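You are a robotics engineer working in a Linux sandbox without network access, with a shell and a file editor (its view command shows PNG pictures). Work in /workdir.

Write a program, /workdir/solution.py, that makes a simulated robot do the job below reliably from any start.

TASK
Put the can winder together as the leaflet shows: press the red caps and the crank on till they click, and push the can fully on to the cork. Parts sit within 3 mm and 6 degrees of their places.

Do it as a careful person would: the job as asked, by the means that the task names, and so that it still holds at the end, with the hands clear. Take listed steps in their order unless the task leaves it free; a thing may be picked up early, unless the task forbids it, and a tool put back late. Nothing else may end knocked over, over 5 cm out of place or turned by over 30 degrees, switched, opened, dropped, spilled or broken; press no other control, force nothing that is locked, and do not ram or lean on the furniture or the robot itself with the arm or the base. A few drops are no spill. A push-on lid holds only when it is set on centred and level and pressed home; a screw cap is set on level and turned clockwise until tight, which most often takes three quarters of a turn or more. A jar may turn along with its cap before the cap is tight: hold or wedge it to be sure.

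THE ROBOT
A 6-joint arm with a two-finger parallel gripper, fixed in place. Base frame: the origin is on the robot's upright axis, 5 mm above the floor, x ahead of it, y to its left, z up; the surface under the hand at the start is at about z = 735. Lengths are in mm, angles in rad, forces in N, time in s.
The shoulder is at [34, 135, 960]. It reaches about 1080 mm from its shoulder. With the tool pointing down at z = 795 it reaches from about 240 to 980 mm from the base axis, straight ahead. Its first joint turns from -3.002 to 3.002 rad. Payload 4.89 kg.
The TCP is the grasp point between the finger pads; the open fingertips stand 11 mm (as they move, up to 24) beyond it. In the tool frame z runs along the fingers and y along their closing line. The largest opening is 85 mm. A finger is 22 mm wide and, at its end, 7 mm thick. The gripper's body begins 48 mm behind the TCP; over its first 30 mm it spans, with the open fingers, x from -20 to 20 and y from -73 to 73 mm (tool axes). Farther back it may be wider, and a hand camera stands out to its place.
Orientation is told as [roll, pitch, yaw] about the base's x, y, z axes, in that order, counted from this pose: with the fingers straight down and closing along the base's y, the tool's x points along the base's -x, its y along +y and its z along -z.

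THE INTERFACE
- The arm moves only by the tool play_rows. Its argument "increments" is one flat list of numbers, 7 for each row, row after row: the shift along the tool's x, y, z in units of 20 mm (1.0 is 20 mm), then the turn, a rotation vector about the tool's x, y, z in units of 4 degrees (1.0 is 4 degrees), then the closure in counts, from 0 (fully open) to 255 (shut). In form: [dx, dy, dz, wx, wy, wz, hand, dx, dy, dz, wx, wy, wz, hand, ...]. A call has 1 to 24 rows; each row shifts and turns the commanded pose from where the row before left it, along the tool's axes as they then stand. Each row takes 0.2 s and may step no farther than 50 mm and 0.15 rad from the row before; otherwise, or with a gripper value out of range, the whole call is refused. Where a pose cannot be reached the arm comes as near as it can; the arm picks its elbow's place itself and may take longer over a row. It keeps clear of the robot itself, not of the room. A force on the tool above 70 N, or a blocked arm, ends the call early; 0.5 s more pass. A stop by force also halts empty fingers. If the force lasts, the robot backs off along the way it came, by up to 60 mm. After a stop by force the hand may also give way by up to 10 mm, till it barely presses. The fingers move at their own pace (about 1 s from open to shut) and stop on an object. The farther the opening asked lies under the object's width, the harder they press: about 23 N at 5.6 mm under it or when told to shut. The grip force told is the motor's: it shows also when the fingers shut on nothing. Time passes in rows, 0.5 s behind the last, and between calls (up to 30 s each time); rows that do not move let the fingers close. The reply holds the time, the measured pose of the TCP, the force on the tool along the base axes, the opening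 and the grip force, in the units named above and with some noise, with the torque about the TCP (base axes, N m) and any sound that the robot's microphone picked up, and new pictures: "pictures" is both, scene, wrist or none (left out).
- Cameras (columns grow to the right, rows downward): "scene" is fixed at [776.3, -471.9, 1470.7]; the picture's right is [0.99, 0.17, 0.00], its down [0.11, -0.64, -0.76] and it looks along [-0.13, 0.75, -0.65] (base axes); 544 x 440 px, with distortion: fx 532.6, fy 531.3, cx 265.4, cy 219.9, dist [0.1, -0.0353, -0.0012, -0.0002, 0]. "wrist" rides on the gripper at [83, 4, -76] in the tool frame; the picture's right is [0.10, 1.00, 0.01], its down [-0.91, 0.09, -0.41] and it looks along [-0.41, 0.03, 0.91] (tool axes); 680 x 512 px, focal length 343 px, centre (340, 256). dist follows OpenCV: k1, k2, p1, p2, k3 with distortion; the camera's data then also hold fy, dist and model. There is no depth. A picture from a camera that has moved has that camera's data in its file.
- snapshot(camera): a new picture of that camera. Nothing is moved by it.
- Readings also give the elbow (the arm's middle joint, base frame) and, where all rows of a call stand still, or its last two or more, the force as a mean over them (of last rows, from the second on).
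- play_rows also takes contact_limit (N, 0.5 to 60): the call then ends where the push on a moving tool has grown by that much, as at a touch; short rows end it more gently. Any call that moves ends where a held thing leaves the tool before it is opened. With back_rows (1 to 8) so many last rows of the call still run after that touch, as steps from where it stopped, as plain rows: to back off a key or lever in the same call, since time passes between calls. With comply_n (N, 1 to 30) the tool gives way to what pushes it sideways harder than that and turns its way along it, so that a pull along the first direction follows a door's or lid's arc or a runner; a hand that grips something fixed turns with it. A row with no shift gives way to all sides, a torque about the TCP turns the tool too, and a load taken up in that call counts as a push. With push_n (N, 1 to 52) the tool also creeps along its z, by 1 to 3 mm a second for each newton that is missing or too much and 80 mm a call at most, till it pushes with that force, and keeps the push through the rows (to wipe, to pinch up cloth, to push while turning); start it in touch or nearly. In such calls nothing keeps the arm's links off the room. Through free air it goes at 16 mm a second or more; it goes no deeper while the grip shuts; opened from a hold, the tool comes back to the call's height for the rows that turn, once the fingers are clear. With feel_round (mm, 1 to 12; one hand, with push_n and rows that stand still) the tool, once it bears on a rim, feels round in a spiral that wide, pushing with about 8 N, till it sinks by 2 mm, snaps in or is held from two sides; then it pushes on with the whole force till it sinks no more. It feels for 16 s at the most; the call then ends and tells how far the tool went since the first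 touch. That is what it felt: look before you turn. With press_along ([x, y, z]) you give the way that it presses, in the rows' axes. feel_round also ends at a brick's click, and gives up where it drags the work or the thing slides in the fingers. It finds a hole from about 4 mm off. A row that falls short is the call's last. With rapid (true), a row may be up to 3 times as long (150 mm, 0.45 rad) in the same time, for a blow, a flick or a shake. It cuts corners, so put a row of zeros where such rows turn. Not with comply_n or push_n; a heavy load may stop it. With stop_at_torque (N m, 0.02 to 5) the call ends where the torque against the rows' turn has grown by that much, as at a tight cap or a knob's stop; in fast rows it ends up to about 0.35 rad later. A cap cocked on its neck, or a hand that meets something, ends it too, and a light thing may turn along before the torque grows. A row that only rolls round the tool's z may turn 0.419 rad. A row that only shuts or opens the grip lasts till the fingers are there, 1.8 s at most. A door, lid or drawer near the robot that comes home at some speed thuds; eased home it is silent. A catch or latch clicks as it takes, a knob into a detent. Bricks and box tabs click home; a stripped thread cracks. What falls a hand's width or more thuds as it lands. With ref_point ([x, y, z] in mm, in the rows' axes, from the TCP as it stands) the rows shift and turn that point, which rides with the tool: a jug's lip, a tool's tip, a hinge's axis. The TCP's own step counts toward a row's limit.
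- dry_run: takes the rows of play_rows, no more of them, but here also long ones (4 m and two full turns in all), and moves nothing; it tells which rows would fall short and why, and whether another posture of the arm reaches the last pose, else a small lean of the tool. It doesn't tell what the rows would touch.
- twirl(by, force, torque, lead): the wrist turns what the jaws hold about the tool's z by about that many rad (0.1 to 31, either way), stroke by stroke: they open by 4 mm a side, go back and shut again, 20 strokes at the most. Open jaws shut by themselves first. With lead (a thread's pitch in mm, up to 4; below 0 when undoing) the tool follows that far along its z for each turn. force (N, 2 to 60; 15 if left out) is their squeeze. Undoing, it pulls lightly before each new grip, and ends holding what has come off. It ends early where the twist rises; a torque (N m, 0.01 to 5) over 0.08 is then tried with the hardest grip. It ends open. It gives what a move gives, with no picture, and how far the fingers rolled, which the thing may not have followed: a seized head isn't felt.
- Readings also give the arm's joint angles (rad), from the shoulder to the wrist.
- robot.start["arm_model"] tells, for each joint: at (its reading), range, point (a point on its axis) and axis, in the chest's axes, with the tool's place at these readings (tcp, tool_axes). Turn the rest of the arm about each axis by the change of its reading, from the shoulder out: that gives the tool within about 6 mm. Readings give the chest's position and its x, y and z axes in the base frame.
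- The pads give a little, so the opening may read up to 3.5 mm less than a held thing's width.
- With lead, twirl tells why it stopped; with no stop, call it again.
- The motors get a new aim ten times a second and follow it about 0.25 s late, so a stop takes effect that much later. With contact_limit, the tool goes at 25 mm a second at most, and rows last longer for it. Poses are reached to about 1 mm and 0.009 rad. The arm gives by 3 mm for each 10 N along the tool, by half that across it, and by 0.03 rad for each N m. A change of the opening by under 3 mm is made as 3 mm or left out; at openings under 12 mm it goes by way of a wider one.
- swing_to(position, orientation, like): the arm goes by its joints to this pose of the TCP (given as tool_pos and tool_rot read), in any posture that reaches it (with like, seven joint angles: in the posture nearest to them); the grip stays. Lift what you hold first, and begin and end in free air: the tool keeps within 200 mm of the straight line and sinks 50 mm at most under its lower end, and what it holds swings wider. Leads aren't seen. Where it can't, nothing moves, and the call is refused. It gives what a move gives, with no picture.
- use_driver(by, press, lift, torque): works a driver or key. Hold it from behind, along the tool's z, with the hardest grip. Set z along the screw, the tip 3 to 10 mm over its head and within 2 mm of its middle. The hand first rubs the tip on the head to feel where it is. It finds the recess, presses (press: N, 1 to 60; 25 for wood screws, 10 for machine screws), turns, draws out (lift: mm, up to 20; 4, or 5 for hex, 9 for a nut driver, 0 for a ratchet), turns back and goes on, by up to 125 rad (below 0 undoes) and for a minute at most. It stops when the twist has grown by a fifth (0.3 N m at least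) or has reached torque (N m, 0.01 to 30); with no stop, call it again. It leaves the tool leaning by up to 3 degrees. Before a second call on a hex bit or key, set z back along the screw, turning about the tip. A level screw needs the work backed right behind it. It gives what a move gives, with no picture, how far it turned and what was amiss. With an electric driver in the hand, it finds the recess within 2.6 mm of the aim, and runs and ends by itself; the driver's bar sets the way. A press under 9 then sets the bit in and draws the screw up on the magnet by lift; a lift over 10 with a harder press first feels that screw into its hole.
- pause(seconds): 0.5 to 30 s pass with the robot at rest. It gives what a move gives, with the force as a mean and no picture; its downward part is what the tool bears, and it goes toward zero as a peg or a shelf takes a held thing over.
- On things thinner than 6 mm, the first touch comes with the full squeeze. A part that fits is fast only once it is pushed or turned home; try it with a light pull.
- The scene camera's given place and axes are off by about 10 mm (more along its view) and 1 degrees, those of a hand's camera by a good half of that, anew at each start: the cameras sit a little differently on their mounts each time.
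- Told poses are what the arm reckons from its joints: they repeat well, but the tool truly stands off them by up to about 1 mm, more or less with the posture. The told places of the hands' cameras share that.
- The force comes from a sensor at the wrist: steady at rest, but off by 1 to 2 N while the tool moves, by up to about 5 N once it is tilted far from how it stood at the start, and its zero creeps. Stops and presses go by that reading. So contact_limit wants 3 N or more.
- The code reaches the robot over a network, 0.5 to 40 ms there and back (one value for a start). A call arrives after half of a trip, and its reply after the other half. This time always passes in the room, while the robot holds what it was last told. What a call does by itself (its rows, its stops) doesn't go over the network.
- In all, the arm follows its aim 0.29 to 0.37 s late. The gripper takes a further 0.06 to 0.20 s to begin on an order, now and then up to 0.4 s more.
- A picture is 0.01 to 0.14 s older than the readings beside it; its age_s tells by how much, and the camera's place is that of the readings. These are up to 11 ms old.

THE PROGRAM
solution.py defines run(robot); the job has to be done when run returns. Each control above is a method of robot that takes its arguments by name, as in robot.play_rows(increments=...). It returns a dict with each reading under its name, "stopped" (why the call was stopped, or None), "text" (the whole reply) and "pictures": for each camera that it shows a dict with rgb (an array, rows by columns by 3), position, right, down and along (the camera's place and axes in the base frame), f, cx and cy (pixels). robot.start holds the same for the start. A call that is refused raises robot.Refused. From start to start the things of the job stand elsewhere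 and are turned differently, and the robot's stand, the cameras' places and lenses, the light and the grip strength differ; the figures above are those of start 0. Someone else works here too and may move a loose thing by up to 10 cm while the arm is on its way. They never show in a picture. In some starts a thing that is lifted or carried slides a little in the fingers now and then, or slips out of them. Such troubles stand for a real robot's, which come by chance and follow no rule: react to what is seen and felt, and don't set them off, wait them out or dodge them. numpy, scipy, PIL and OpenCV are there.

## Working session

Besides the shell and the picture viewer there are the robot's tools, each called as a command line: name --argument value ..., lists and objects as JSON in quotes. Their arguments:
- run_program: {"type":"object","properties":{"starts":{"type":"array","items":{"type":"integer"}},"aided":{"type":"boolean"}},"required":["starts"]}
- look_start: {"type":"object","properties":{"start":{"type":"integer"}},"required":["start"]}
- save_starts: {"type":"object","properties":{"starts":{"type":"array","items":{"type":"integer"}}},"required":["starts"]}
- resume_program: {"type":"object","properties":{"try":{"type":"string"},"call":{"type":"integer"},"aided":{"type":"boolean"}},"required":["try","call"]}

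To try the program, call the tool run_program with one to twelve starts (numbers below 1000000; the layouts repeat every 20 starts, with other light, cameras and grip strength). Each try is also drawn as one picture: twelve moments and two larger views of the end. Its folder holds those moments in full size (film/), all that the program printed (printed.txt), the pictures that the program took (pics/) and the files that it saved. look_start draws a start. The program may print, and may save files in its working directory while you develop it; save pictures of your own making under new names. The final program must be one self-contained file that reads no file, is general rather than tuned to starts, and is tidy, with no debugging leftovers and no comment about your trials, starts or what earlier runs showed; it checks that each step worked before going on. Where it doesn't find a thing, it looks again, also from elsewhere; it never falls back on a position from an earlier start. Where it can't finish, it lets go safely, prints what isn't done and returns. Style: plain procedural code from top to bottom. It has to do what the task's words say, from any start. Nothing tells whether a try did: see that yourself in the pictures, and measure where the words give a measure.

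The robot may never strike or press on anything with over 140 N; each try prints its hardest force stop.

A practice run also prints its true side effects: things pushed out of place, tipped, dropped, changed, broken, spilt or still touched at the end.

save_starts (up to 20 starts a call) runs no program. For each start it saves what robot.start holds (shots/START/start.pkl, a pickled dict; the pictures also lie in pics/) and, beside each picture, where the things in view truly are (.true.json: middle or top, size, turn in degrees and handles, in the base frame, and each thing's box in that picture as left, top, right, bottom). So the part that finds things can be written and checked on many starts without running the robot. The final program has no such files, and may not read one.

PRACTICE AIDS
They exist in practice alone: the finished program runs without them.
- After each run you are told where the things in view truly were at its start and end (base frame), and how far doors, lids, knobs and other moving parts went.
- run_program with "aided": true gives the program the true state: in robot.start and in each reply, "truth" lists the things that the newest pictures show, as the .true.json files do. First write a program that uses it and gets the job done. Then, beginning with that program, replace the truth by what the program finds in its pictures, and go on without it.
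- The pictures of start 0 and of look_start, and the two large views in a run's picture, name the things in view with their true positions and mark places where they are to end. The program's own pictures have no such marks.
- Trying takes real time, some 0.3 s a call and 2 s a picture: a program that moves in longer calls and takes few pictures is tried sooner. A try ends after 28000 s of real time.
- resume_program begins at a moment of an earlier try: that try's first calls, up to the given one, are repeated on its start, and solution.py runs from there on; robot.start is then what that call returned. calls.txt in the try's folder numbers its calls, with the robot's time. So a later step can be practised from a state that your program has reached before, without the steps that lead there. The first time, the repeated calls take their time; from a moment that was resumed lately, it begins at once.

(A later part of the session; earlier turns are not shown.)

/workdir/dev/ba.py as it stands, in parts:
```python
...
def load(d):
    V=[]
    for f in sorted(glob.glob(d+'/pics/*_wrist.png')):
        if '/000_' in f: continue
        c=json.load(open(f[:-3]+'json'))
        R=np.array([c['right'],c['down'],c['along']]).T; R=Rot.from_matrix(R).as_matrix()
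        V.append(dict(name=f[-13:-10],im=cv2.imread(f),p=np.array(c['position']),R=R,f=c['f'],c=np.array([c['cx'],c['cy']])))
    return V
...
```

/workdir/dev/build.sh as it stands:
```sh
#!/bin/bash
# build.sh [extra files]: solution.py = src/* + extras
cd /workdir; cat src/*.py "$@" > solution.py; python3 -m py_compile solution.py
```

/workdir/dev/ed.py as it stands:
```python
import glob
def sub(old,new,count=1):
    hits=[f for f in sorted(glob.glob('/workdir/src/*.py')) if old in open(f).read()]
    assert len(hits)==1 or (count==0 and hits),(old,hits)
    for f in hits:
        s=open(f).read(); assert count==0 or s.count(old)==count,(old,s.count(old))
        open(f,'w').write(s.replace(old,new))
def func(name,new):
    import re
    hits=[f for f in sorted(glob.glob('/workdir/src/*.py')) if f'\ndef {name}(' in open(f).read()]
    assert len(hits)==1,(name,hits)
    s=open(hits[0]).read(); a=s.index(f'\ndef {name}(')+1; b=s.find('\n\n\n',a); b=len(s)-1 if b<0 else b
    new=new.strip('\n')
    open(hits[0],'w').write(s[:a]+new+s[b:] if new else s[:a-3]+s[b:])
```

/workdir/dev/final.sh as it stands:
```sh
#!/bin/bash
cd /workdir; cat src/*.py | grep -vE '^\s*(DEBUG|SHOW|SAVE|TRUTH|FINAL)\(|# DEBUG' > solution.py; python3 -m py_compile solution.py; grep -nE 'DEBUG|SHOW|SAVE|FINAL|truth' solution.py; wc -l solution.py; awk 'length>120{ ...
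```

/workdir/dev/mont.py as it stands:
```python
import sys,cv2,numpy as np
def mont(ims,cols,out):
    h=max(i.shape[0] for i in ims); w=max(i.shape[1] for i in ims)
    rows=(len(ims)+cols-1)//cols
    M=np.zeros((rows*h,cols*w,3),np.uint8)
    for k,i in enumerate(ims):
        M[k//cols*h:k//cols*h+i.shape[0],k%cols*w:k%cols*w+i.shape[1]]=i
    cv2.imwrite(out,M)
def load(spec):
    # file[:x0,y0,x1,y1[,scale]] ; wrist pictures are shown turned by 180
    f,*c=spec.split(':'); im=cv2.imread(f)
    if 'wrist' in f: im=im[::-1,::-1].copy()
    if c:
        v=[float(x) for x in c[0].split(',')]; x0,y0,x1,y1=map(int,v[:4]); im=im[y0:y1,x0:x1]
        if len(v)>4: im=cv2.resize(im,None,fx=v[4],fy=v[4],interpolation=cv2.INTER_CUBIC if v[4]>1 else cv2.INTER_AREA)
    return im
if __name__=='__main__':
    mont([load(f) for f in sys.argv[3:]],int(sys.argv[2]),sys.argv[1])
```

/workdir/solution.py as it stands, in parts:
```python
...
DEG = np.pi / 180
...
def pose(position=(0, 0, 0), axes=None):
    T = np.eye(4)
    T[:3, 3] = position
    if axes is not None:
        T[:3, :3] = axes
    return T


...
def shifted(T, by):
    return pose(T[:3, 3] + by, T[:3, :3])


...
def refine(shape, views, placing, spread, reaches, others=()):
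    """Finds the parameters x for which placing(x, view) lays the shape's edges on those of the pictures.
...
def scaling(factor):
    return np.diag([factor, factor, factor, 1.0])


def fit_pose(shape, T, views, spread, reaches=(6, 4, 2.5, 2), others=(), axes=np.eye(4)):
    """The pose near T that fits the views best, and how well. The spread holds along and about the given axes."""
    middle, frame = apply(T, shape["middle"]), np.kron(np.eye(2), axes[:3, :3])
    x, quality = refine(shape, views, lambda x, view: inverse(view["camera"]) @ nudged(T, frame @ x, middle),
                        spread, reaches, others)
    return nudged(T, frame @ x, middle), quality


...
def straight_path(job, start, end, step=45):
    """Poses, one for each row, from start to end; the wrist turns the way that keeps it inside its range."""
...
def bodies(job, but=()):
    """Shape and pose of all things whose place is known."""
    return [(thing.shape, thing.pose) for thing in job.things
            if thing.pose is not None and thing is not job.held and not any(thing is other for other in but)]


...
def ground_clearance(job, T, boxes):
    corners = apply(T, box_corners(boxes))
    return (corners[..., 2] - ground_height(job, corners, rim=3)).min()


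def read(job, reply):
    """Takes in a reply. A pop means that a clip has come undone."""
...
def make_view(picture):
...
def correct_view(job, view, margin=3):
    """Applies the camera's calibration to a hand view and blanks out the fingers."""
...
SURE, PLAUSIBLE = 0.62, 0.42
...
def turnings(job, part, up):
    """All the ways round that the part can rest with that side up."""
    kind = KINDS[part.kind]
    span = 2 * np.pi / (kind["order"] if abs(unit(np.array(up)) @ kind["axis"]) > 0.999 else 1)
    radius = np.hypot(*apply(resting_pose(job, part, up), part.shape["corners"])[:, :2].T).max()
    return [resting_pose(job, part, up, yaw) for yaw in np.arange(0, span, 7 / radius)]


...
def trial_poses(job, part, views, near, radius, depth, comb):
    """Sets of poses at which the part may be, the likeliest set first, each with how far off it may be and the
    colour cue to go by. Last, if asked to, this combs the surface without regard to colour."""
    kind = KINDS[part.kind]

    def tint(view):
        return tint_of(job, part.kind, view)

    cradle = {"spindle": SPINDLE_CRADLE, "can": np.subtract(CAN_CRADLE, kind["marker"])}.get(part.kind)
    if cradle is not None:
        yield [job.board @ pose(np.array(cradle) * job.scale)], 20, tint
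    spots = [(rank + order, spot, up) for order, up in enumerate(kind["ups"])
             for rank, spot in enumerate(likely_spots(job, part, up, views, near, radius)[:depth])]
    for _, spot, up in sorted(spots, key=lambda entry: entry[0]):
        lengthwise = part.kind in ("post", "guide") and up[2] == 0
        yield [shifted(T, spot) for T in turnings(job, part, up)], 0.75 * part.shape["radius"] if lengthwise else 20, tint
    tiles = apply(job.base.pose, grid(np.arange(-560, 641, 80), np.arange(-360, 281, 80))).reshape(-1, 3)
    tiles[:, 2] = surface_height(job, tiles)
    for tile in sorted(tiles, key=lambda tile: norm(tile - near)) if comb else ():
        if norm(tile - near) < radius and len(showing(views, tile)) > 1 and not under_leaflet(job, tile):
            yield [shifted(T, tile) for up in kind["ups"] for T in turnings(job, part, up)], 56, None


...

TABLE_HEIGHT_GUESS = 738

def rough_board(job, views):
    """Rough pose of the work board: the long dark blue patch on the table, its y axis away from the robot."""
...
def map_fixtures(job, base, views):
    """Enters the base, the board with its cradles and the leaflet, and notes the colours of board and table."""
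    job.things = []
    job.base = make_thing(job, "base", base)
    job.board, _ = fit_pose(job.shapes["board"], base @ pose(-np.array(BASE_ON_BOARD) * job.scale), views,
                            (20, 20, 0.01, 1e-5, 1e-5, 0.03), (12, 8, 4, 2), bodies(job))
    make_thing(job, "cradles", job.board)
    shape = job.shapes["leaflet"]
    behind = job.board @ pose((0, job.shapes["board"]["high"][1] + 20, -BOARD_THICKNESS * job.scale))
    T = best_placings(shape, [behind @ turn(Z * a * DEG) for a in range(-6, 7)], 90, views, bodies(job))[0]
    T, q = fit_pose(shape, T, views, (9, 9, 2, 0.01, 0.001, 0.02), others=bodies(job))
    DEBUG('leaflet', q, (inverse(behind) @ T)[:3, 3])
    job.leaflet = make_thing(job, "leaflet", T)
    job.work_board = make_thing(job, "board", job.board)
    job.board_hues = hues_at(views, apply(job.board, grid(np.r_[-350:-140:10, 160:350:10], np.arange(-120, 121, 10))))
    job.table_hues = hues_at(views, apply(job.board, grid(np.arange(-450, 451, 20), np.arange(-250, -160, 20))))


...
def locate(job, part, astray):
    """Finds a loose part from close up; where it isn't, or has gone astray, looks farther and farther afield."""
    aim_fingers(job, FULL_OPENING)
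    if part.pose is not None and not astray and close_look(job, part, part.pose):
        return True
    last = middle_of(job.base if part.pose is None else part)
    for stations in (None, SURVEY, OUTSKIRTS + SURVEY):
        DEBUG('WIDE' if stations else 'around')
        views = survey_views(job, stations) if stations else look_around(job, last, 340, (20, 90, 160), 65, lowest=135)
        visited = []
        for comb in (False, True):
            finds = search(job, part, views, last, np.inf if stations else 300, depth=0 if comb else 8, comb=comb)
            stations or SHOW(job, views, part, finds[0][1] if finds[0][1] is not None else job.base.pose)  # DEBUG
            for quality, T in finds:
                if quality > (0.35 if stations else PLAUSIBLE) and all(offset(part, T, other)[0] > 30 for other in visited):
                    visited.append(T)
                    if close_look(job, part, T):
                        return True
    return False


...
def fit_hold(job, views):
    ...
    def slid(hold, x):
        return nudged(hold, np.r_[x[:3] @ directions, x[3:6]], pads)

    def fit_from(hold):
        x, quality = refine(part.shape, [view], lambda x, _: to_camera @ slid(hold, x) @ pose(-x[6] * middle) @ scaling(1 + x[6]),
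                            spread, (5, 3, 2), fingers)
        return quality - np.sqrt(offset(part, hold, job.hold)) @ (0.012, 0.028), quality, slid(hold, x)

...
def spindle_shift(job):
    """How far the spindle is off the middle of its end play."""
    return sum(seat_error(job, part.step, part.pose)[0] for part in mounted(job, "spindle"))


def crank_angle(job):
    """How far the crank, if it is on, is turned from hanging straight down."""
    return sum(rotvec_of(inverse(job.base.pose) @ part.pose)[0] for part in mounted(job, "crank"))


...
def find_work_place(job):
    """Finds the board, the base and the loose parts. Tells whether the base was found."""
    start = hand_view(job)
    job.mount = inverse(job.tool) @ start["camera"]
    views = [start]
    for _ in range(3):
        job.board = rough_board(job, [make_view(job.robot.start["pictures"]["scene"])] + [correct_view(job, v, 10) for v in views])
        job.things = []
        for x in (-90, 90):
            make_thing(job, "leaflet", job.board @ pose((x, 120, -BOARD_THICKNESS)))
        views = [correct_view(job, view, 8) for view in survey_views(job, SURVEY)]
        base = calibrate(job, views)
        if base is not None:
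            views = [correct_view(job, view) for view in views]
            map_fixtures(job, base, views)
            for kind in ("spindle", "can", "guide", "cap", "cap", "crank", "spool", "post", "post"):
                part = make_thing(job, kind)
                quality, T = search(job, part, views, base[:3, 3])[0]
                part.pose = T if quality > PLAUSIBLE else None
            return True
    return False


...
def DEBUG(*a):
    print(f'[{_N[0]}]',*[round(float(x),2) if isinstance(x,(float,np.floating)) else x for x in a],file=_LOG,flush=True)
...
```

```bash
cd /workdir && for r in 44:140:200 48:150:215; do IFS=: read s a b <<< $r; awk -F'[][]' -v a=$a -v b=$b '$2>=a && $2<=b' runs/022_start$s/log.txt | grep -vE "search|check|base 0|push|FINAL|around" | cut -c1-110; echo; done; grep ROUTE runs/022_start46/log.txt; cat dev/at.py; python3 dev/at.py 5 0.66 '022_start44:152,162,163' '022_start48:164,181,193'
```

```text
[140] at grasp [ 0.3  -0.26 -0.35] [-0.3  0.2  0. ]
[142] closed 65.4 65.35 55.9 [0.19 0.1  3.01]
[144] stopped stopped in row 19: the held thing left the tool; the command
[145] LOST crank None
[151] locate crank 2 0.62 [1.8 1.1]
[151] plan True (np.float64(10.489290603782436), np.float64(65.34978814057469))
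[152] pregrasp 0.65 [0.5 0. ]
[153] at grasp [-0.18 -0.23  0.11] [-0.2  0.3  0.7]
[154] stopped stopped in row 2: the held thing left the tool; the commande
[155] closed 52.4 65.35 0.3 [0.23 1.04 2.95]
[156] MISGRASP
[162] locate crank 2 0.7 [0.5 1.3]
[162] stopover 0 1 1.37 None
[162] stopover 1 2 1.94 None
[162] stopover 2 3 9.1 2.96
[162] plan False (np.float64(2.959502238591143), np.float64(22.79643772345629))
[163] pregrasp 0.67 [0.2 0.2]
[167] at grasp [ 0.51 -0.46  0.45] [-0.2  0.3  0.7]
[169] closed 22.8 22.8 68.8 [-0.19  0.09  0.45]
[172] hold 0.34 0.74 [ 0.12 -0.28  0.8 ] [-0.03 -0.25 -0.16]
[174] stopped stopped in row 9: the force on the tool changed by as much a
[181] locate crank 2 0.77 [0.2 0.3]
[181] plan True (np.float64(9.053802092522918), np.float64(22.986408037818425))
[182] pregrasp 0.72 [0.2 0.1]
[183] at grasp [ 0.63  0.09 -0.44] [0.8 0.7 0.6]
[185] closed 22.8 22.99 68.7 [0.8  0.73 0.76]
[188] hold 0.53 0.77 [-0.32 -0.15  0.19] [-0.03 -0.01 -0.03]

[151] at grasp [-0.02  0.01 -0.26] [ 1.  -1.4 -0.1]
[153] closed 66.0 65.77 62.6 [ 0.7  -1.48  0.18]
[156] stopped stopped in row 3: the held thing left the tool; the commande
[157] LOST crank None
[163] locate crank 2 0.79 [0.8 0.2]
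[163] stopover 0 1 1.67 None
[163] stopover 1 2 2.0 None
[163] stopover 2 3 9.1 None
[163] stopover 5 4 4.01 None
[163] stopover 4 5 8.4 None
[163] stopover 3 6 3.13 None
[163] SKEWED 7 0 10.98
[163] plan False (np.float64(10.98445166217804), np.float64(65.77157850626033))
[164] pregrasp 0.76 [0.4 0.2]
[169] at grasp [-0.2  -0.4   0.13] [-1.2 -1.5  0.6]
[171] closed 66.5 65.77 62.8 [-0.81 -0.92  0.37]
[173] stopped stopped in row 17: the held thing left the tool; the command
[174] LOST crank None
[180] locate crank 2 0.77 [0.3 0.1]
[180] stopover 0 1 1.67 None
[180] stopover 1 2 2.0 None
[180] stopover 2 3 9.1 None
[180] stopover 5 4 4.01 None
[180] stopover 4 5 8.4 None
[180] stopover 3 6 3.13 None
[180] SKEWED 7 0 17.67
[180] plan False (np.float64(17.66668432544415), np.float64(39.38646852409776))
[182] pregrasp 0.76 [0.3 0. ]
[187] at grasp [ 0.38 -0.05  0.11] [-2.5 -0.5 -0.4]
[189] closed 40.0 39.39 62.9 [-2.54 -0.05  0.12]
[193] hold 0.28 0.5 [ 0.07  0.31 -0.02] [-0.14  0.03  0.14]
[195] stopped stopped in row 9: the force on the tool changed by as much a
[202] locate crank 2 0.8 [0.6 0.2]
[202] plan True (np.float64(2.2373693377961095), np.float64(65.77157850626033))
[203] pregrasp 0.79 [0.3 0.1]
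[208] at grasp [ 0.36 -0.73  0.17] [-0.2 -1.1 -0.9]
[210] closed 66.0 65.77 62.3 [-0.34 -0.92 -0.33]
[213] hold 0.48 0.74 [-0.01 -0.1  -0.24] [-0.05 -0.25  0.1 ]

[127] ROUTE shortfall 4.63
import sys,glob,re,os
sys.path.insert(0,'/workdir/dev')
from mont import *
def shots(run,calls):
    # map call numbers to SHOW pictures by replaying the log order
    d=glob.glob(f'/workdir/runs/{run}')[0]; F=sorted(glob.glob(d+'/s[0-9]*.jpg'))
    return [f for f in F if '@' in f and int(f.split('@')[1][:-4]) in calls]
if __name__=='__main__':
    ims=[]
    for a in sys.argv[3:]:
        run,c=a.split(':'); ims+=[cv2.resize(cv2.imread(f),None,fx=float(sys.argv[2]),fy=float(sys.argv[2]),interpolation=cv2.INTER_AREA) for f in shots(run,[int(x) for x in c.split(',')])]
    mont(ims,int(sys.argv[1]),'/workdir/view/a.png')
```

View /workdir/view/a.png

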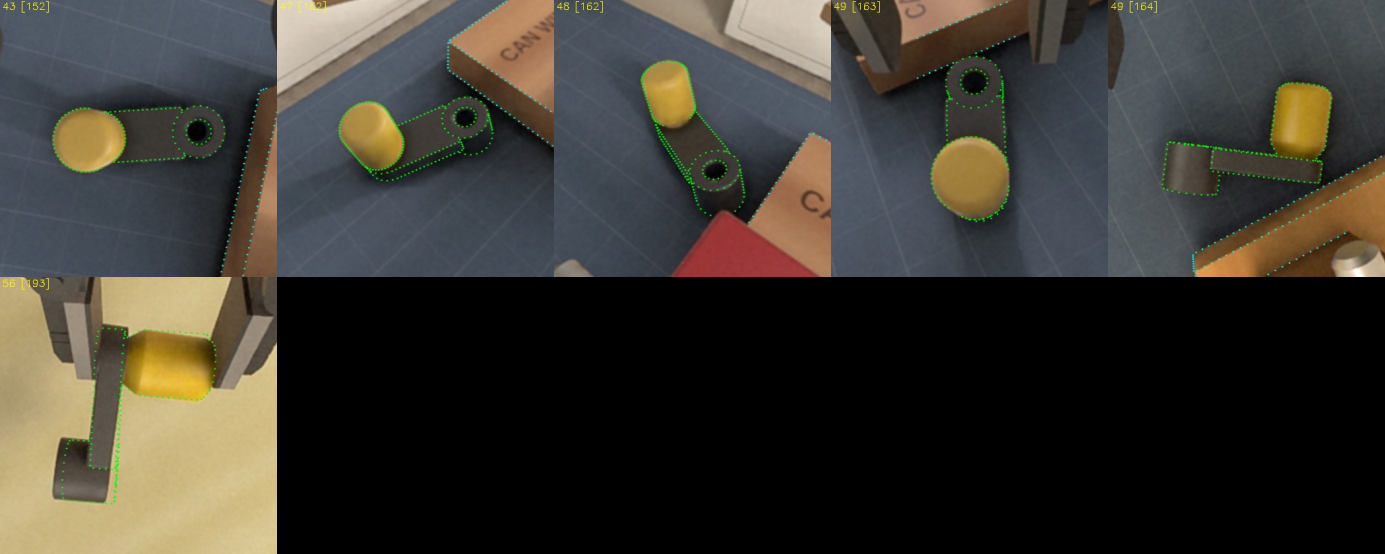

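```bash
cd /workdir && dev/final.sh; awk 'length>120{print FNR": "$0}' solution.py; python3 - <<'E'
import ast,re
src=open('/workdir/solution.py').read(); t=ast.parse(src)
names=[n.id for n in ast.walk(t) if isinstance(n,ast.Name) and isinstance(n.ctx,ast.Load)]
for n in t.body:
    if isinstance(n,ast.FunctionDef):
        if n.name not in names: print('unused func',n.name)
        st={x.id for x in ast.walk(n) if isinstance(x,ast.Name) and isinstance(x.ctx,ast.Store)}|{a.arg for a in n.args.args}
        ld={x.id for x in ast.walk(n) if isinstance(x,ast.Name) and isinstance(x.ctx,ast.Load)}
        if st-ld-{'_'}: print(n.name,'unused',st-ld-{'_'})
    elif isinstance(n,ast.Assign):
        for x in ast.walk(n):
            if isinstance(x,ast.Name) and isinstance(x.ctx,ast.Store) and x.id not in names: print('unused const',x.id)
E
```

```text
1806 solution.py
10 long lines
196:     "crank": dict(ups=[Y, -Y, (-1, 0, 0.22), (1, 0, -0.6), (1, 0, 0), Z], marker=(-36, 0, -CRANK_THROW), axis=X, order=1),
576:     return [T for a, b in zip(corners, corners[1:]) if not np.allclose(a, b, atol=1e-3) for T in straight_path(job, a, b)]
590:     return min(min(clearance(T @ place, boxes, points), ground_clearance(job, T @ place, boxes)) for place, boxes in movers)
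898:         yield [shifted(T, spot) for T in turnings(job, part, up)], 0.75 * part.shape["radius"] if lengthwise else 20, tint
968:     ((400, 250, 0), 420, 70, 55), ((520, 50, 0), 450, 20, 50), ((480, -200, 0), 450, 0, 60), ((200, -280, 0), 420, 0, 80),
1104:                 if quality > (0.35 if stations else PLAUSIBLE) and all(offset(part, T, other)[0] > 30 for other in visited):
1157:         x, quality = refine(part.shape, [view], lambda x, _: to_camera @ slid(hold, x) @ pose(-x[6] * middle) @ scaling(1 + x[6]),
1164:             fits += [fit_from(slid(job.hold, np.array([slide, 0, 0, 0, swing * DEG, 0]))) for slide in slides for swing in swings]
1679:     return max(np.abs(tops).max(initial=0) / 1.5, abs(spindle_shift(job)) / 1.2, abs(crank_angle(job)) / (5.2 * DEG)) > leeway
1752:         job.board = rough_board(job, [make_view(job.robot.start["pictures"]["scene"])] + [correct_view(job, v, 10) for v in views])
map_fixtures unused {'q'}
unused func run
```

```bash
cd /workdir && cat > /tmp/e1.py <<'E'
import sys; sys.path.insert(0,'/workdir/dev')
from ed import *
sub('(1, 0, -0.6), (1, 0, 0), Z]','(1, 0, -0.6), X, Z]')
sub('''    return [T for a, b in zip(corners, corners[1:]) if not np.allclose(a, b, atol=1e-3) for T in straight_path(job, a, b)]''',
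'''    legs = [(a, b) for a, b in zip(corners, corners[1:]) if not np.allclose(a, b, atol=1e-3)]
    return [T for a, b in legs for T in straight_path(job, a, b)]''')
sub('''ground_clearance(job, T @ place, boxes)) for place, boxes in movers)''','''ground_clearance(job, T @ place, boxes))
               for place, boxes in movers)''')
sub('''        lengthwise = part.kind in ("post", "guide") and up[2] == 0
        yield [shifted(T, spot) for T in turnings(job, part, up)], 0.75 * part.shape["radius"] if lengthwise else 20, tint
''','''        slack = 0.75 * part.shape["radius"] if part.kind in ("post", "guide") and up[2] == 0 else 20
        yield [shifted(T, spot) for T in turnings(job, part, up)], slack, tint
''')
sub('''((480, -200, 0), 450, 0, 60), ((200, -280, 0), 420, 0, 80),
    ((-100, -280, 0), 420, 0, 80), ((-400, -220, 0), 420, 150, 75), ((-400''','''((480, -200, 0), 450, 0, 60),
    ((200, -280, 0), 420, 0, 80), ((-100, -280, 0), 420, 0, 80), ((-400, -220, 0), 420, 150, 75),
    ((-400''')
sub('''        visited = []
        for comb''','''        visited, enough = [], 0.35 if stations else PLAUSIBLE
        for comb''')
sub('if quality > (0.35 if stations else PLAUSIBLE) and all','if quality > enough and all')
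sub('''    def fit_from(hold):
        x, quality = refine(part.shape, [view], lambda x, _: to_camera @ slid(hold, x) @ pose(-x[6] * middle) @ scaling(1 + x[6]),
                            spread, (5, 3, 2), fingers)
''','''    def fit_from(slide, swing):
        hold = slid(job.hold, np.array([slide, 0, 0, 0, swing * DEG, 0]))
        x, quality = refine(part.shape, [view],
                            lambda x, _: to_camera @ slid(hold, x) @ pose(-x[6] * middle) @ scaling(1 + x[6]),
                            spread, (5, 3, 2), fingers)
''')
sub('fits += [fit_from(slid(job.hold, np.array([slide, 0, 0, 0, swing * DEG, 0]))) for slide in slides for swing in swings]','fits += [fit_from(slide, swing) for slide in slides for swing in swings]')
sub('''    return max(np.abs(tops).max(initial=0) / 1.5, abs(spindle_shift(job)) / 1.2, abs(crank_angle(job)) / (5.2 * DEG)) > leeway''',
'''    return (np.abs(tops).max(initial=0) > 1.5 * leeway or abs(spindle_shift(job)) > 1.2 * leeway
            or abs(crank_angle(job)) > 5.2 * DEG * leeway)''')
sub('''    views = [start]
    for _ in range(3):
        job.board = rough_board(job, [make_view(job.robot.start["pictures"]["scene"])] + [correct_view(job, v, 10) for v in views])
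''','''    scene, views = make_view(job.robot.start["pictures"]["scene"]), [start]
    for _ in range(3):
        job.board = rough_board(job, [scene] + [correct_view(job, view, 10) for view in views])
''')
sub('''    T, q = fit_pose(shape, T, views, (9, 9, 2, 0.01, 0.001, 0.02), others=bodies(job))
    DEBUG('leaflet', q, ''','''    T, _ = fit_pose(shape, T, views, (9, 9, 2, 0.01, 0.001, 0.02), others=bodies(job))
    DEBUG('leaflet', _, ''')
sub('TABLE_HEIGHT_GUESS = 738','TABLE_HEIGHT_GUESS = 738  # only for aiming the first looks; the true height is measured')
E
python3 /tmp/e1.py; dev/final.sh; cp solution.py dev/final_v1.py
```

```text
1812 solution.py
0 long lines
```

run_program --starts '[151,152,153,154,155,156,157,158,159,160]'

```text
start 151: the program ran to its end; ended at 571 s after 269 calls; force stops 0; side effects: none; picture: runs/023_start151/film.png
truly, at the start (base frame, mm): slotted post middle [523.0, 153.0, 757.0], turned 55.0 degrees; slotted post middle [831.0, 109.0, 808.0], turned 140.0 degrees; winder spindle middle [324.0, 507.0, 780.0], turned -134.0 degrees; edged can middle [689.0, 159.0, 780.0], turned 46.0 degrees; twine spool middle [768.0, 328.0, 785.0], turned 33.0 degrees; green twine guide middle [796.0, 148.0, 801.0], turned -76.0 degrees; red post cap middle [347.0, 636.0, 764.0], turned -5.0 degrees; red post cap middle [463.0, 677.0, 764.0], turned 10.0 degrees; crank middle [464.0, 556.0, 767.0], turned 41.0 degrees; winder base middle [586.0, 388.0, 795.0], turned -44.0 degrees; blue work board middle [572.0, 388.0, 766.0], turned -44.0 degrees
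truly, at the end (base frame, mm): slotted post middle [492.0, 426.0, 820.0], turned 136.0 degrees; slotted post middle [555.0, 364.0, 820.0], turned 136.0 degrees; winder spindle middle [544.0, 375.0, 858.0], turned 46.0 degrees; edged can middle [599.0, 321.0, 858.0], turned 48.0 degrees; twine spool middle [667.0, 366.0, 814.0], turned 16.0 degrees; green twine guide middle [625.0, 414.0, 812.0], turned -44.0 degrees; red post cap middle [492.0, 426.0, 872.0], turned -44.0 degrees; red post cap middle [555.0, 364.0, 872.0], turned -44.0 degrees; crank middle [460.0, 457.0, 836.0], turned 45.0 degrees; winder base middle [586.0, 388.0, 795.0], turned -44.0 degrees; blue work board middle [572.0, 388.0, 766.0], turned -44.0 degrees; can winder leaflet middle [750.0, 570.0, 880.0], turned -44.0 degrees
The can winder is assembled.

start 152: the program ran to its end; ended at 1015 s after 421 calls; force stops 0; side effects: none; picture: runs/023_start152/film.png
truly, at the start (base frame, mm): slotted post middle [882.0, 329.0, 790.0], turned -82.0 degrees; slotted post middle [953.0, 316.0, 790.0], turned -121.0 degrees; winder spindle middle [400.0, 508.0, 763.0], turned -130.0 degrees; edged can middle [777.0, 204.0, 763.0], turned 50.0 degrees; twine spool middle [818.0, 325.0, 768.0], turned -9.0 degrees; green twine guide middle [888.0, 173.0, 783.0], turned 143.0 degrees; red post cap middle [461.0, 714.0, 747.0], turned 80.0 degrees; red post cap middle [543.0, 692.0, 743.0], turned -116.0 degrees; crank middle [539.0, 581.0, 751.0], turned 19.0 degrees; winder base middle [660.0, 416.0, 778.0], turned -40.0 degrees; blue work board middle [647.0, 414.0, 749.0], turned -40.0 degrees
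truly, at the end (base frame, mm): slotted post middle [582.0, 293.0, 748.0], turned -130.0 degrees; slotted post middle [554.0, 341.0, 760.0], turned 172.0 degrees; winder spindle middle [622.0, 93.0, 750.0], turned 23.0 degrees; edged can middle [631.0, 169.0, 756.0], turned 173.0 degrees; twine spool middle [818.0, 325.0, 768.0], turned -9.0 degrees; green twine guide middle [524.0, 230.0, 744.0], turned -30.0 degrees; red post cap middle [940.0, -4.0, 739.0], turned 164.0 degrees; red post cap middle [637.0, 39.0, 739.0], turned 166.0 degrees; crank middle [629.0, -20.0, 747.0], turned 172.0 degrees; winder base middle [660.0, 416.0, 778.0], turned -40.0 degrees; blue work board middle [647.0, 415.0, 749.0], turned -40.0 degrees
Not done: cap at the crank's end; cap at the can's end; twine guide; spool

start 153: the program ran to its end; ended at 602 s after 293 calls; force stops 0; side effects: none; picture: runs/023_start153/film.png
truly, at the start (base frame, mm): slotted post middle [921.0, -45.0, 799.0], turned 75.0 degrees; slotted post middle [608.0, 3.0, 747.0], turned -133.0 degrees; winder spindle middle [427.0, 367.0, 771.0], turned -138.0 degrees; edged can middle [778.0, -9.0, 771.0], turned 42.0 degrees; twine spool middle [829.0, 112.0, 776.0], turned -119.0 degrees; green twine guide middle [862.0, -70.0, 792.0], turned -18.0 degrees; red post cap middle [463.0, 499.0, 754.0], turned -80.0 degrees; red post cap middle [614.0, 492.0, 754.0], turned -21.0 degrees; crank middle [552.0, 435.0, 758.0], turned 177.0 degrees; winder base middle [687.0, 231.0, 786.0], turned -48.0 degrees; blue work board middle [673.0, 231.0, 756.0], turned -48.0 degrees
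truly, at the end (base frame, mm): slotted post middle [654.0, 208.0, 811.0], turned -48.0 degrees; slotted post middle [593.0, 275.0, 811.0], turned -48.0 degrees; winder spindle middle [642.0, 221.0, 851.0], turned 42.0 degrees; edged can middle [695.0, 162.0, 851.0], turned 51.0 degrees; twine spool middle [768.0, 204.0, 806.0], turned -147.0 degrees; green twine guide middle [727.0, 254.0, 804.0], turned -48.0 degrees; red post cap middle [593.0, 275.0, 865.0], turned 132.0 degrees; red post cap middle [654.0, 208.0, 864.0], turned 132.0 degrees; crank middle [562.0, 309.0, 828.0], turned 28.0 degrees; winder base middle [687.0, 231.0, 786.0], turned -48.0 degrees; blue work board middle [672.0, 231.0, 756.0], turned -48.0 degrees; can winder leaflet middle [861.0, 403.0, 870.0], turned -48.0 degrees
The can winder is assembled.

start 154: the program ran to its end; ended at 596 s after 292 calls; force stops 0; side effects: none; picture: runs/023_start154/film.png
truly, at the start (base frame, mm): slotted post middle [724.0, 16.0, 809.0], turned 114.0 degrees; slotted post middle [616.0, -50.0, 809.0], turned 91.0 degrees; winder spindle middle [495.0, 584.0, 781.0], turned -143.0 degrees; edged can middle [557.0, 84.0, 781.0], turned 8.0 degrees; twine spool middle [672.0, 162.0, 786.0], turned 17.0 degrees; green twine guide middle [635.0, -15.0, 801.0], turned 153.0 degrees; red post cap middle [571.0, 691.0, 764.0], turned 154.0 degrees; red post cap middle [543.0, 608.0, 764.0], turned 31.0 degrees; crank middle [635.0, 559.0, 768.0], turned -57.0 degrees
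truly, at the end (base frame, mm): slotted post middle [575.0, 412.0, 821.0], turned -84.0 degrees; slotted post middle [585.0, 324.0, 821.0], turned -84.0 degrees; winder spindle middle [582.0, 340.0, 860.0], turned 6.0 degrees; edged can middle [591.0, 262.0, 860.0], turned 176.0 degrees; twine spool middle [675.0, 255.0, 815.0], turned -76.0 degrees; green twine guide middle [672.0, 318.0, 813.0], turned 96.0 degrees; red post cap middle [585.0, 324.0, 874.0], turned -83.0 degrees; red post cap middle [575.0, 412.0, 874.0], turned 97.0 degrees; crank middle [569.0, 458.0, 837.0], turned -172.0 degrees; winder base middle [625.0, 323.0, 796.0], turned -84.0 degrees; blue work board middle [614.0, 332.0, 766.0], turned -84.0 degrees; can winder leaflet middle [867.0, 360.0, 879.0], turned -84.0 degrees
The can winder is assembled.

start 155: the program ran to its end; ended at 656 s after 299 calls; force stops 0; side effects: none; picture: runs/023_start155/film.png
truly, at the start (base frame, mm): slotted post middle [518.0, 531.0, 803.0], turned -76.0 degrees; slotted post middle [335.0, 455.0, 803.0], turned -172.0 degrees; winder spindle middle [6.0, 518.0, 776.0], turned -97.0 degrees; edged can middle [486.0, 466.0, 776.0], turned 83.0 degrees; twine spool middle [441.0, 531.0, 781.0], turned 142.0 degrees; green twine guide middle [577.0, 523.0, 796.0], turned 101.0 degrees; red post cap middle [14.0, 452.0, 757.0], turned -47.0 degrees; red post cap middle [-143.0, 607.0, 752.0], turned 94.0 degrees; crank middle [76.0, 631.0, 764.0], turned 24.0 degrees; winder base middle [274.0, 580.0, 791.0], turned -7.0 degrees; blue work board middle [264.0, 572.0, 763.0], turned -7.0 degrees
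truly, at the end (base frame, mm): slotted post middle [181.0, 554.0, 814.0], turned 173.0 degrees; slotted post middle [265.0, 544.0, 814.0], turned 173.0 degrees; winder spindle middle [249.0, 546.0, 851.0], turned 83.0 degrees; edged can middle [322.0, 537.0, 851.0], turned -99.0 degrees; twine spool middle [347.0, 611.0, 809.0], turned 143.0 degrees; green twine guide middle [288.0, 623.0, 807.0], turned 173.0 degrees; red post cap middle [182.0, 554.0, 864.0], turned 173.0 degrees; red post cap middle [265.0, 544.0, 864.0], turned -7.0 degrees; crank middle [138.0, 560.0, 830.0], turned 72.0 degrees; winder base middle [274.0, 581.0, 791.0], turned -7.0 degrees; blue work board middle [263.0, 572.0, 763.0], turned -7.0 degrees; can winder leaflet middle [321.0, 812.0, 877.0], turned -7.0 degrees
The can winder is assembled.

start 156: the program ran to its end; ended at 629 s after 292 calls; force stops 0; side effects: none; picture: runs/023_start156/film.png
truly, at the start (base frame, mm): slotted post middle [831.0, 8.0, 798.0], turned 121.0 degrees; slotted post middle [1029.0, 113.0, 798.0], turned -59.0 degrees; winder spindle middle [490.0, 419.0, 771.0], turned -137.0 degrees; edged can middle [824.0, 74.0, 771.0], turned 43.0 degrees; twine spool middle [833.0, 175.0, 776.0], turned -30.0 degrees; green twine guide middle [907.0, 50.0, 791.0], turned -143.0 degrees; red post cap middle [549.0, 561.0, 756.0], turned 54.0 degrees; red post cap middle [653.0, 579.0, 753.0], turned -180.0 degrees; crank middle [602.0, 478.0, 759.0], turned 177.0 degrees; winder base middle [735.0, 296.0, 786.0], turned -47.0 degrees; blue work board middle [722.0, 296.0, 758.0], turned -47.0 degrees
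truly, at the end (base frame, mm): slotted post middle [704.0, 274.0, 809.0], turned 134.0 degrees; slotted post middle [646.0, 335.0, 809.0], turned -47.0 degrees; winder spindle middle [693.0, 286.0, 846.0], turned 43.0 degrees; edged can middle [743.0, 232.0, 846.0], turned -140.0 degrees; twine spool middle [811.0, 273.0, 804.0], turned 51.0 degrees; green twine guide middle [773.0, 319.0, 802.0], turned -47.0 degrees; red post cap middle [646.0, 335.0, 859.0], turned -47.0 degrees; red post cap middle [704.0, 274.0, 859.0], turned 134.0 degrees; crank middle [616.0, 366.0, 825.0], turned 42.0 degrees; winder base middle [735.0, 296.0, 786.0], turned -47.0 degrees; blue work board middle [722.0, 297.0, 758.0], turned -47.0 degrees; can winder leaflet middle [907.0, 471.0, 872.0], turned -47.0 degrees
The can winder is assembled.

start 157: the program ran to its end; ended at 704 s after 361 calls; force stops 0; side effects: none; picture: runs/023_start157/film.png
truly, at the start (base frame, mm): slotted post middle [570.0, 260.0, 807.0], turned 98.0 degrees; slotted post middle [860.0, 205.0, 807.0], turned 13.0 degrees; winder spindle middle [313.0, 529.0, 780.0], turned -132.0 degrees; edged can middle [686.0, 197.0, 780.0], turned 47.0 degrees; twine spool middle [709.0, 294.0, 785.0], turned 54.0 degrees; green twine guide middle [780.0, 170.0, 800.0], turned -34.0 degrees; red post cap middle [402.0, 623.0, 764.0], turned -38.0 degrees; red post cap middle [318.0, 709.0, 764.0], turned 112.0 degrees; crank middle [454.0, 583.0, 767.0], turned 36.0 degrees; winder base middle [577.0, 420.0, 795.0], turned -42.0 degrees; blue work board middle [563.0, 420.0, 766.0], turned -42.0 degrees
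truly, at the end (base frame, mm): slotted post middle [483.0, 455.0, 819.0], turned 138.0 degrees; slotted post middle [547.0, 395.0, 819.0], turned -43.0 degrees; winder spindle middle [534.0, 407.0, 857.0], turned 48.0 degrees; edged can middle [591.0, 355.0, 857.0], turned -135.0 degrees; twine spool middle [657.0, 402.0, 814.0], turned 42.0 degrees; green twine guide middle [614.0, 448.0, 812.0], turned -43.0 degrees; red post cap middle [483.0, 454.0, 871.0], turned -42.0 degrees; red post cap middle [547.0, 396.0, 870.0], turned -43.0 degrees; crank middle [449.0, 485.0, 835.0], turned -131.0 degrees; winder base middle [577.0, 421.0, 795.0], turned -43.0 degrees; blue work board middle [563.0, 420.0, 766.0], turned -42.0 degrees; can winder leaflet middle [735.0, 607.0, 879.0], turned -42.0 degrees
The can winder is assembled.

start 158: the program ran to its end; ended at 1314 s after 495 calls; force stops 0; side effects: none; picture: runs/023_start158/film.png
truly, at the start (base frame, mm): slotted post middle [384.0, -299.0, 741.0], turned -155.0 degrees; slotted post middle [827.0, -411.0, 741.0], turned -23.0 degrees; winder spindle middle [531.0, 94.0, 763.0], turned 179.0 degrees; edged can middle [525.0, -394.0, 763.0], turned -1.0 degrees; twine spool middle [621.0, -354.0, 768.0], turned 45.0 degrees; green twine guide middle [589.0, -474.0, 783.0], turned -78.0 degrees; red post cap middle [487.0, -99.0, 748.0], turned -115.0 degrees; red post cap middle [610.0, 191.0, 748.0], turned -77.0 degrees; crank middle [651.0, 37.0, 751.0], turned -10.0 degrees; winder base middle [620.0, -170.0, 778.0], turned -91.0 degrees; blue work board middle [610.0, -160.0, 750.0], turned -91.0 degrees; can winder leaflet middle [862.0, -166.0, 864.0], turned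 -91.0 degrees
truly, at the end (base frame, mm): slotted post middle [585.0, -79.0, 802.0], turned -92.0 degrees; slotted post middle [582.0, -164.0, 802.0], turned -92.0 degrees; winder spindle middle [583.0, -148.0, 839.0], turned -1.0 degrees; edged can middle [582.0, -223.0, 839.0], turned 178.0 degrees; twine spool middle [659.0, -242.0, 797.0], turned 31.0 degrees; green twine guide middle [664.0, -180.0, 795.0], turned 89.0 degrees; red post cap middle [585.0, -79.0, 852.0], turned -91.0 degrees; red post cap middle [582.0, -164.0, 852.0], turned -92.0 degrees; crank middle [586.0, -35.0, 818.0], turned -10.0 degrees; winder base middle [620.0, -170.0, 778.0], turned -91.0 degrees; blue work board middle [611.0, -160.0, 750.0], turned -91.0 degrees; can winder leaflet middle [861.0, -155.0, 864.0], turned -92.0 degrees
The can winder is assembled.

start 159: the program ran to its end; ended at 644 s after 303 calls; force stops 0; side effects: none; picture: runs/023_start159/film.png
truly, at the start (base frame, mm): slotted post middle [902.0, 116.0, 811.0], turned -167.0 degrees; slotted post middle [810.0, 71.0, 811.0], turned -1.0 degrees; winder spindle middle [373.0, 456.0, 783.0], turned -130.0 degrees; edged can middle [764.0, 133.0, 783.0], turned 50.0 degrees; twine spool middle [836.0, 311.0, 788.0], turned 164.0 degrees; green twine guide middle [870.0, 77.0, 804.0], turned -7.0 degrees; red post cap middle [436.0, 605.0, 767.0], turned 144.0 degrees; red post cap middle [452.0, 472.0, 767.0], turned 21.0 degrees; crank middle [519.0, 529.0, 770.0], turned -129.0 degrees
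truly, at the end (base frame, mm): slotted post middle [547.0, 386.0, 823.0], turned 140.0 degrees; slotted post middle [615.0, 328.0, 823.0], turned -40.0 degrees; winder spindle middle [602.0, 339.0, 862.0], turned 49.0 degrees; edged can middle [661.0, 288.0, 861.0], turned -132.0 degrees; twine spool middle [728.0, 339.0, 818.0], turned 152.0 degrees; green twine guide middle [681.0, 384.0, 815.0], turned -41.0 degrees; red post cap middle [615.0, 328.0, 875.0], turned 139.0 degrees; red post cap middle [547.0, 386.0, 875.0], turned -41.0 degrees; crank middle [513.0, 415.0, 839.0], turned 46.0 degrees; winder base middle [644.0, 355.0, 798.0], turned -40.0 degrees; blue work board middle [631.0, 354.0, 769.0], turned -40.0 degrees; can winder leaflet middle [795.0, 548.0, 882.0], turned -40.0 degrees
The can winder is assembled.

start 160: the program ran to its end; ended at 697 s after 333 calls; force stops 0; side effects: none; picture: runs/023_start160/film.png
truly, at the start (base frame, mm): slotted post middle [601.0, 252.0, 793.0], turned 68.0 degrees; slotted post middle [974.0, 36.0, 785.0], turned -171.0 degrees; winder spindle middle [445.0, 437.0, 767.0], turned -135.0 degrees; edged can middle [788.0, 102.0, 766.0], turned 45.0 degrees; twine spool middle [849.0, 169.0, 771.0], turned -170.0 degrees; green twine guide middle [894.0, 83.0, 786.0], turned -37.0 degrees; red post cap middle [534.0, 319.0, 751.0], turned -150.0 degrees; red post cap middle [450.0, 638.0, 748.0], turned -19.0 degrees; crank middle [565.0, 491.0, 755.0], turned 1.0 degrees
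truly, at the end (base frame, mm): slotted post middle [664.0, 299.0, 804.0], turned -45.0 degrees; slotted post middle [605.0, 358.0, 804.0], turned 135.0 degrees; winder spindle middle [653.0, 310.0, 841.0], turned 45.0 degrees; edged can middle [705.0, 258.0, 841.0], turned -136.0 degrees; twine spool middle [770.0, 300.0, 799.0], turned -169.0 degrees; green twine guide middle [731.0, 345.0, 797.0], turned -46.0 degrees; red post cap middle [605.0, 358.0, 854.0], turned 135.0 degrees; red post cap middle [664.0, 299.0, 854.0], turned -45.0 degrees; crank middle [575.0, 389.0, 820.0], turned 43.0 degrees; winder base middle [693.0, 321.0, 781.0], turned -45.0 degrees; blue work board middle [680.0, 321.0, 753.0], turned -45.0 degrees; can winder leaflet middle [831.0, 514.0, 868.0], turned -45.0 degrees
The can winder is assembled.
```

View /workdir/runs/023_start152/film.png

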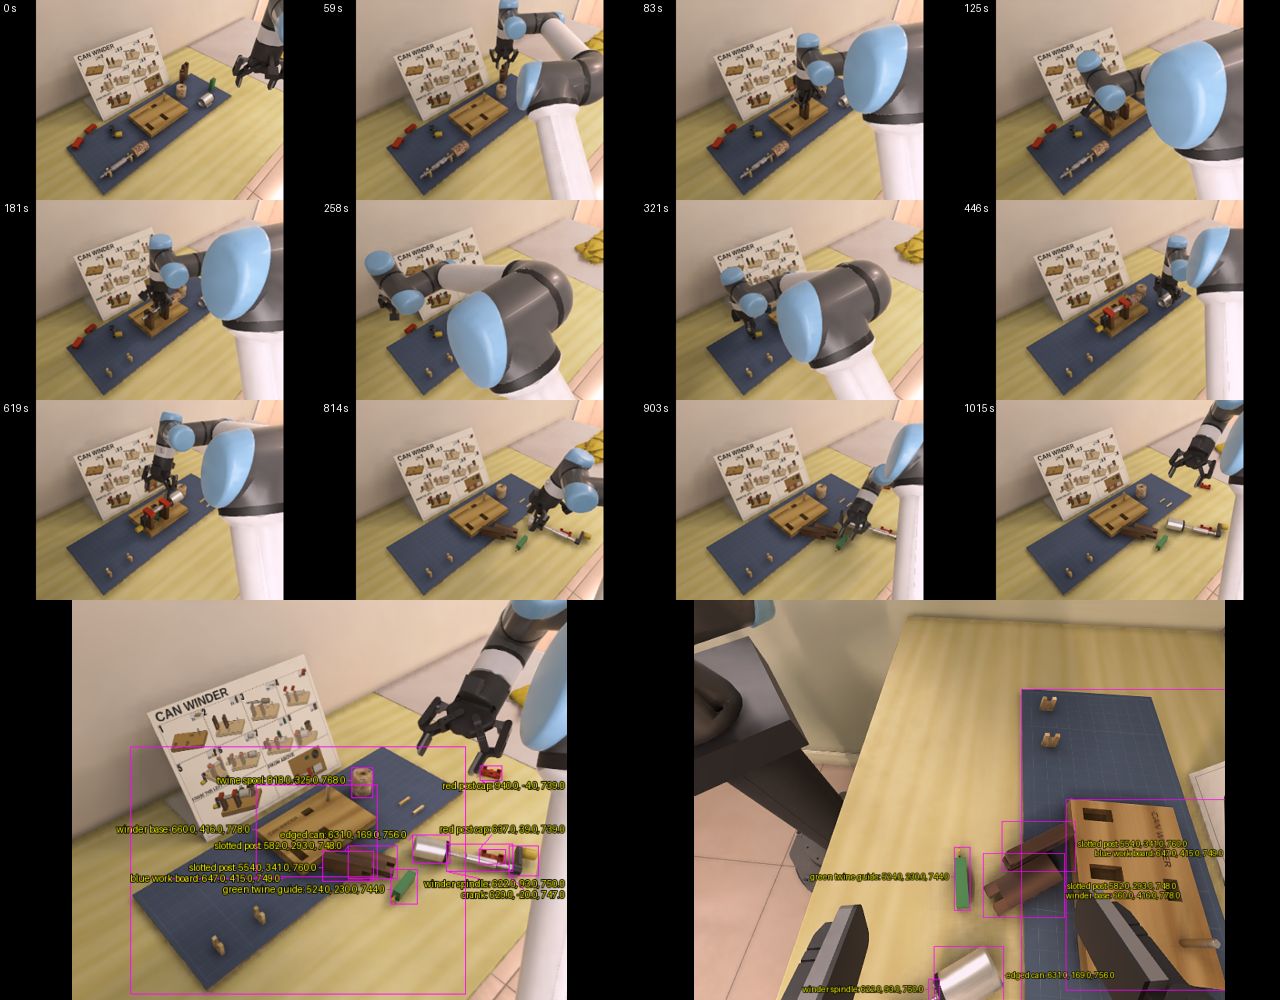

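```bash
cd /workdir && ls runs/023_start152 runs/023_start152/film | tr '\n' ' '; ls runs/023_start152/pics | grep png | tail -70 | tr '\n' ' ' | sed 's/_wrist.png//g'; echo; sed -n 225,232p runs/023_start152/calls.txt | cut -c1-220
```

```text
runs/023_start152: calls.txt film film.png pics printed.txt solution.py  runs/023_start152/film: 00_0s.png 01_59s.png 02_83s.png 03_125s.png 04_181s.png 05_258s.png 06_321s.png 07_446s.png 08_619s.png 09_814s.png 10_903s.png 11_1015s.png 340 341 346 347 348 349 350 351 360 361 366 367 368 369 370 371 376 377 378 379 380 381 386 387 388 389 391 392 396 397 398 399 400 401 405 406 408 409 410 411 415 416 417 418 419 420 428 429 430 431 432 433 438 439 440 441 442 443 451 452 453 454 455 456 463 464 465 466 467 469 
225 489.2 s play_rows
226 491.7 s play_rows
227 494.4 s play_rows
228 497.1 s play_rows
229 501.9 s play_rows
230 504.4 s play_rows
231 507.3 s play_rows
232 509.8 s play_rows
```

```bash
cd /workdir && awk '$2>440 && $2<830 {printf "%s:%d ",$1,$2}' runs/023_start152/calls.txt | tr ' ' '\n' | awk 'NR%6==1' | tr '\n' ' '; echo; ls runs/023_start152/pics | grep png | sed 's/_wrist.png//g' | awk '$1>190 && $1<400' | tr '\n' ' '; cat runs/023_start152/pics/340_wrist.json | head -c 700; cat dev/mont.py | head -20
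```

```text
196:442 202:456 208:464 214:475 220:482 226:491 232:509 238:521 244:535 250:553 256:568 262:585 268:613 274:650 280:663 286:677 292:690 298:703 304:720 310:735 316:748 322:763 328:778 334:796 340:810 346:825 
197 198 200 211 212 213 227 229 230 231 232 233 241 242 265 266 267 269 270 271 272 287 288 289 290 291 293 298 301 302 303 304 306 307 308 309 310 311 312 313 315 322 323 328 329 330 331 332 333 340 341 346 347 348 349 350 351 360 361 366 367 368 369 370 371 376 377 378 379 380 381 386 387 388 389 391 392 396 397 398 399 {"position": [549.0, 242.7, 982.0], "right": [0.0691, 0.9976, 0.0126], "down": [0.8809, -0.0551, -0.4701], "along": [-0.4682, 0.0436, -0.8826], "f": 344.4, "cx": 340.0, "cy": 256.0, "age_s": 0.118}import sys,cv2,numpy as np
def mont(ims,cols,out):
    h=max(i.shape[0] for i in ims); w=max(i.shape[1] for i in ims)
    rows=(len(ims)+cols-1)//cols
    M=np.zeros((rows*h,cols*w,3),np.uint8)
    for k,i in enumerate(ims):
        M[k//cols*h:k//cols*h+i.shape[0],k%cols*w:k%cols*w+i.shape[1]]=i
    cv2.imwrite(out,M)
def load(spec):
    # file[:x0,y0,x1,y1[,scale]] ; wrist pictures are shown turned by 180
    f,*c=spec.split(':'); im=cv2.imread(f)
    if 'wrist' in f: im=im[::-1,::-1].copy()
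    if c:
        v=[float(x) for x in c[0].split(',')]; x0,y0,x1,y1=map(int,v[:4]); im=im[y0:y1,x0:x1]
        if len(v)>4: im=cv2.resize(im,None,fx=v[4],fy=v[4],interpolation=cv2.INTER_CUBIC if v[4]>1 else cv2.INTER_AREA)
    return im
if __name__=='__main__':
    mont([load(f) for f in sys.argv[3:]],int(sys.argv[2]),sys.argv[1])
```

```bash
cd /workdir && cat > dev/pics.py <<'E'
import sys,cv2
sys.path.insert(0,'/workdir/dev'); from mont import *
ims=[]
for n in sys.argv[4:]:
    im=cv2.resize(load(f'/workdir/runs/{sys.argv[1]}/pics/{int(n):03d}_wrist.png'),None,fx=float(sys.argv[3]),fy=float(sys.argv[3]),interpolation=cv2.INTER_AREA)
    cv2.putText(im,n,(3,14),0,0.5,(0,255,255),1); ims.append(im)
mont(ims,int(sys.argv[2]),'/workdir/view/a.png')
E
python3 dev/pics.py 023_start152 5 0.4 213 227 230 233 242 266 270 272 288 291 293 298 302 304 306 308 311 313 315 323; dev/build.sh dev/x_debug.py
```

```text
(no output)
```

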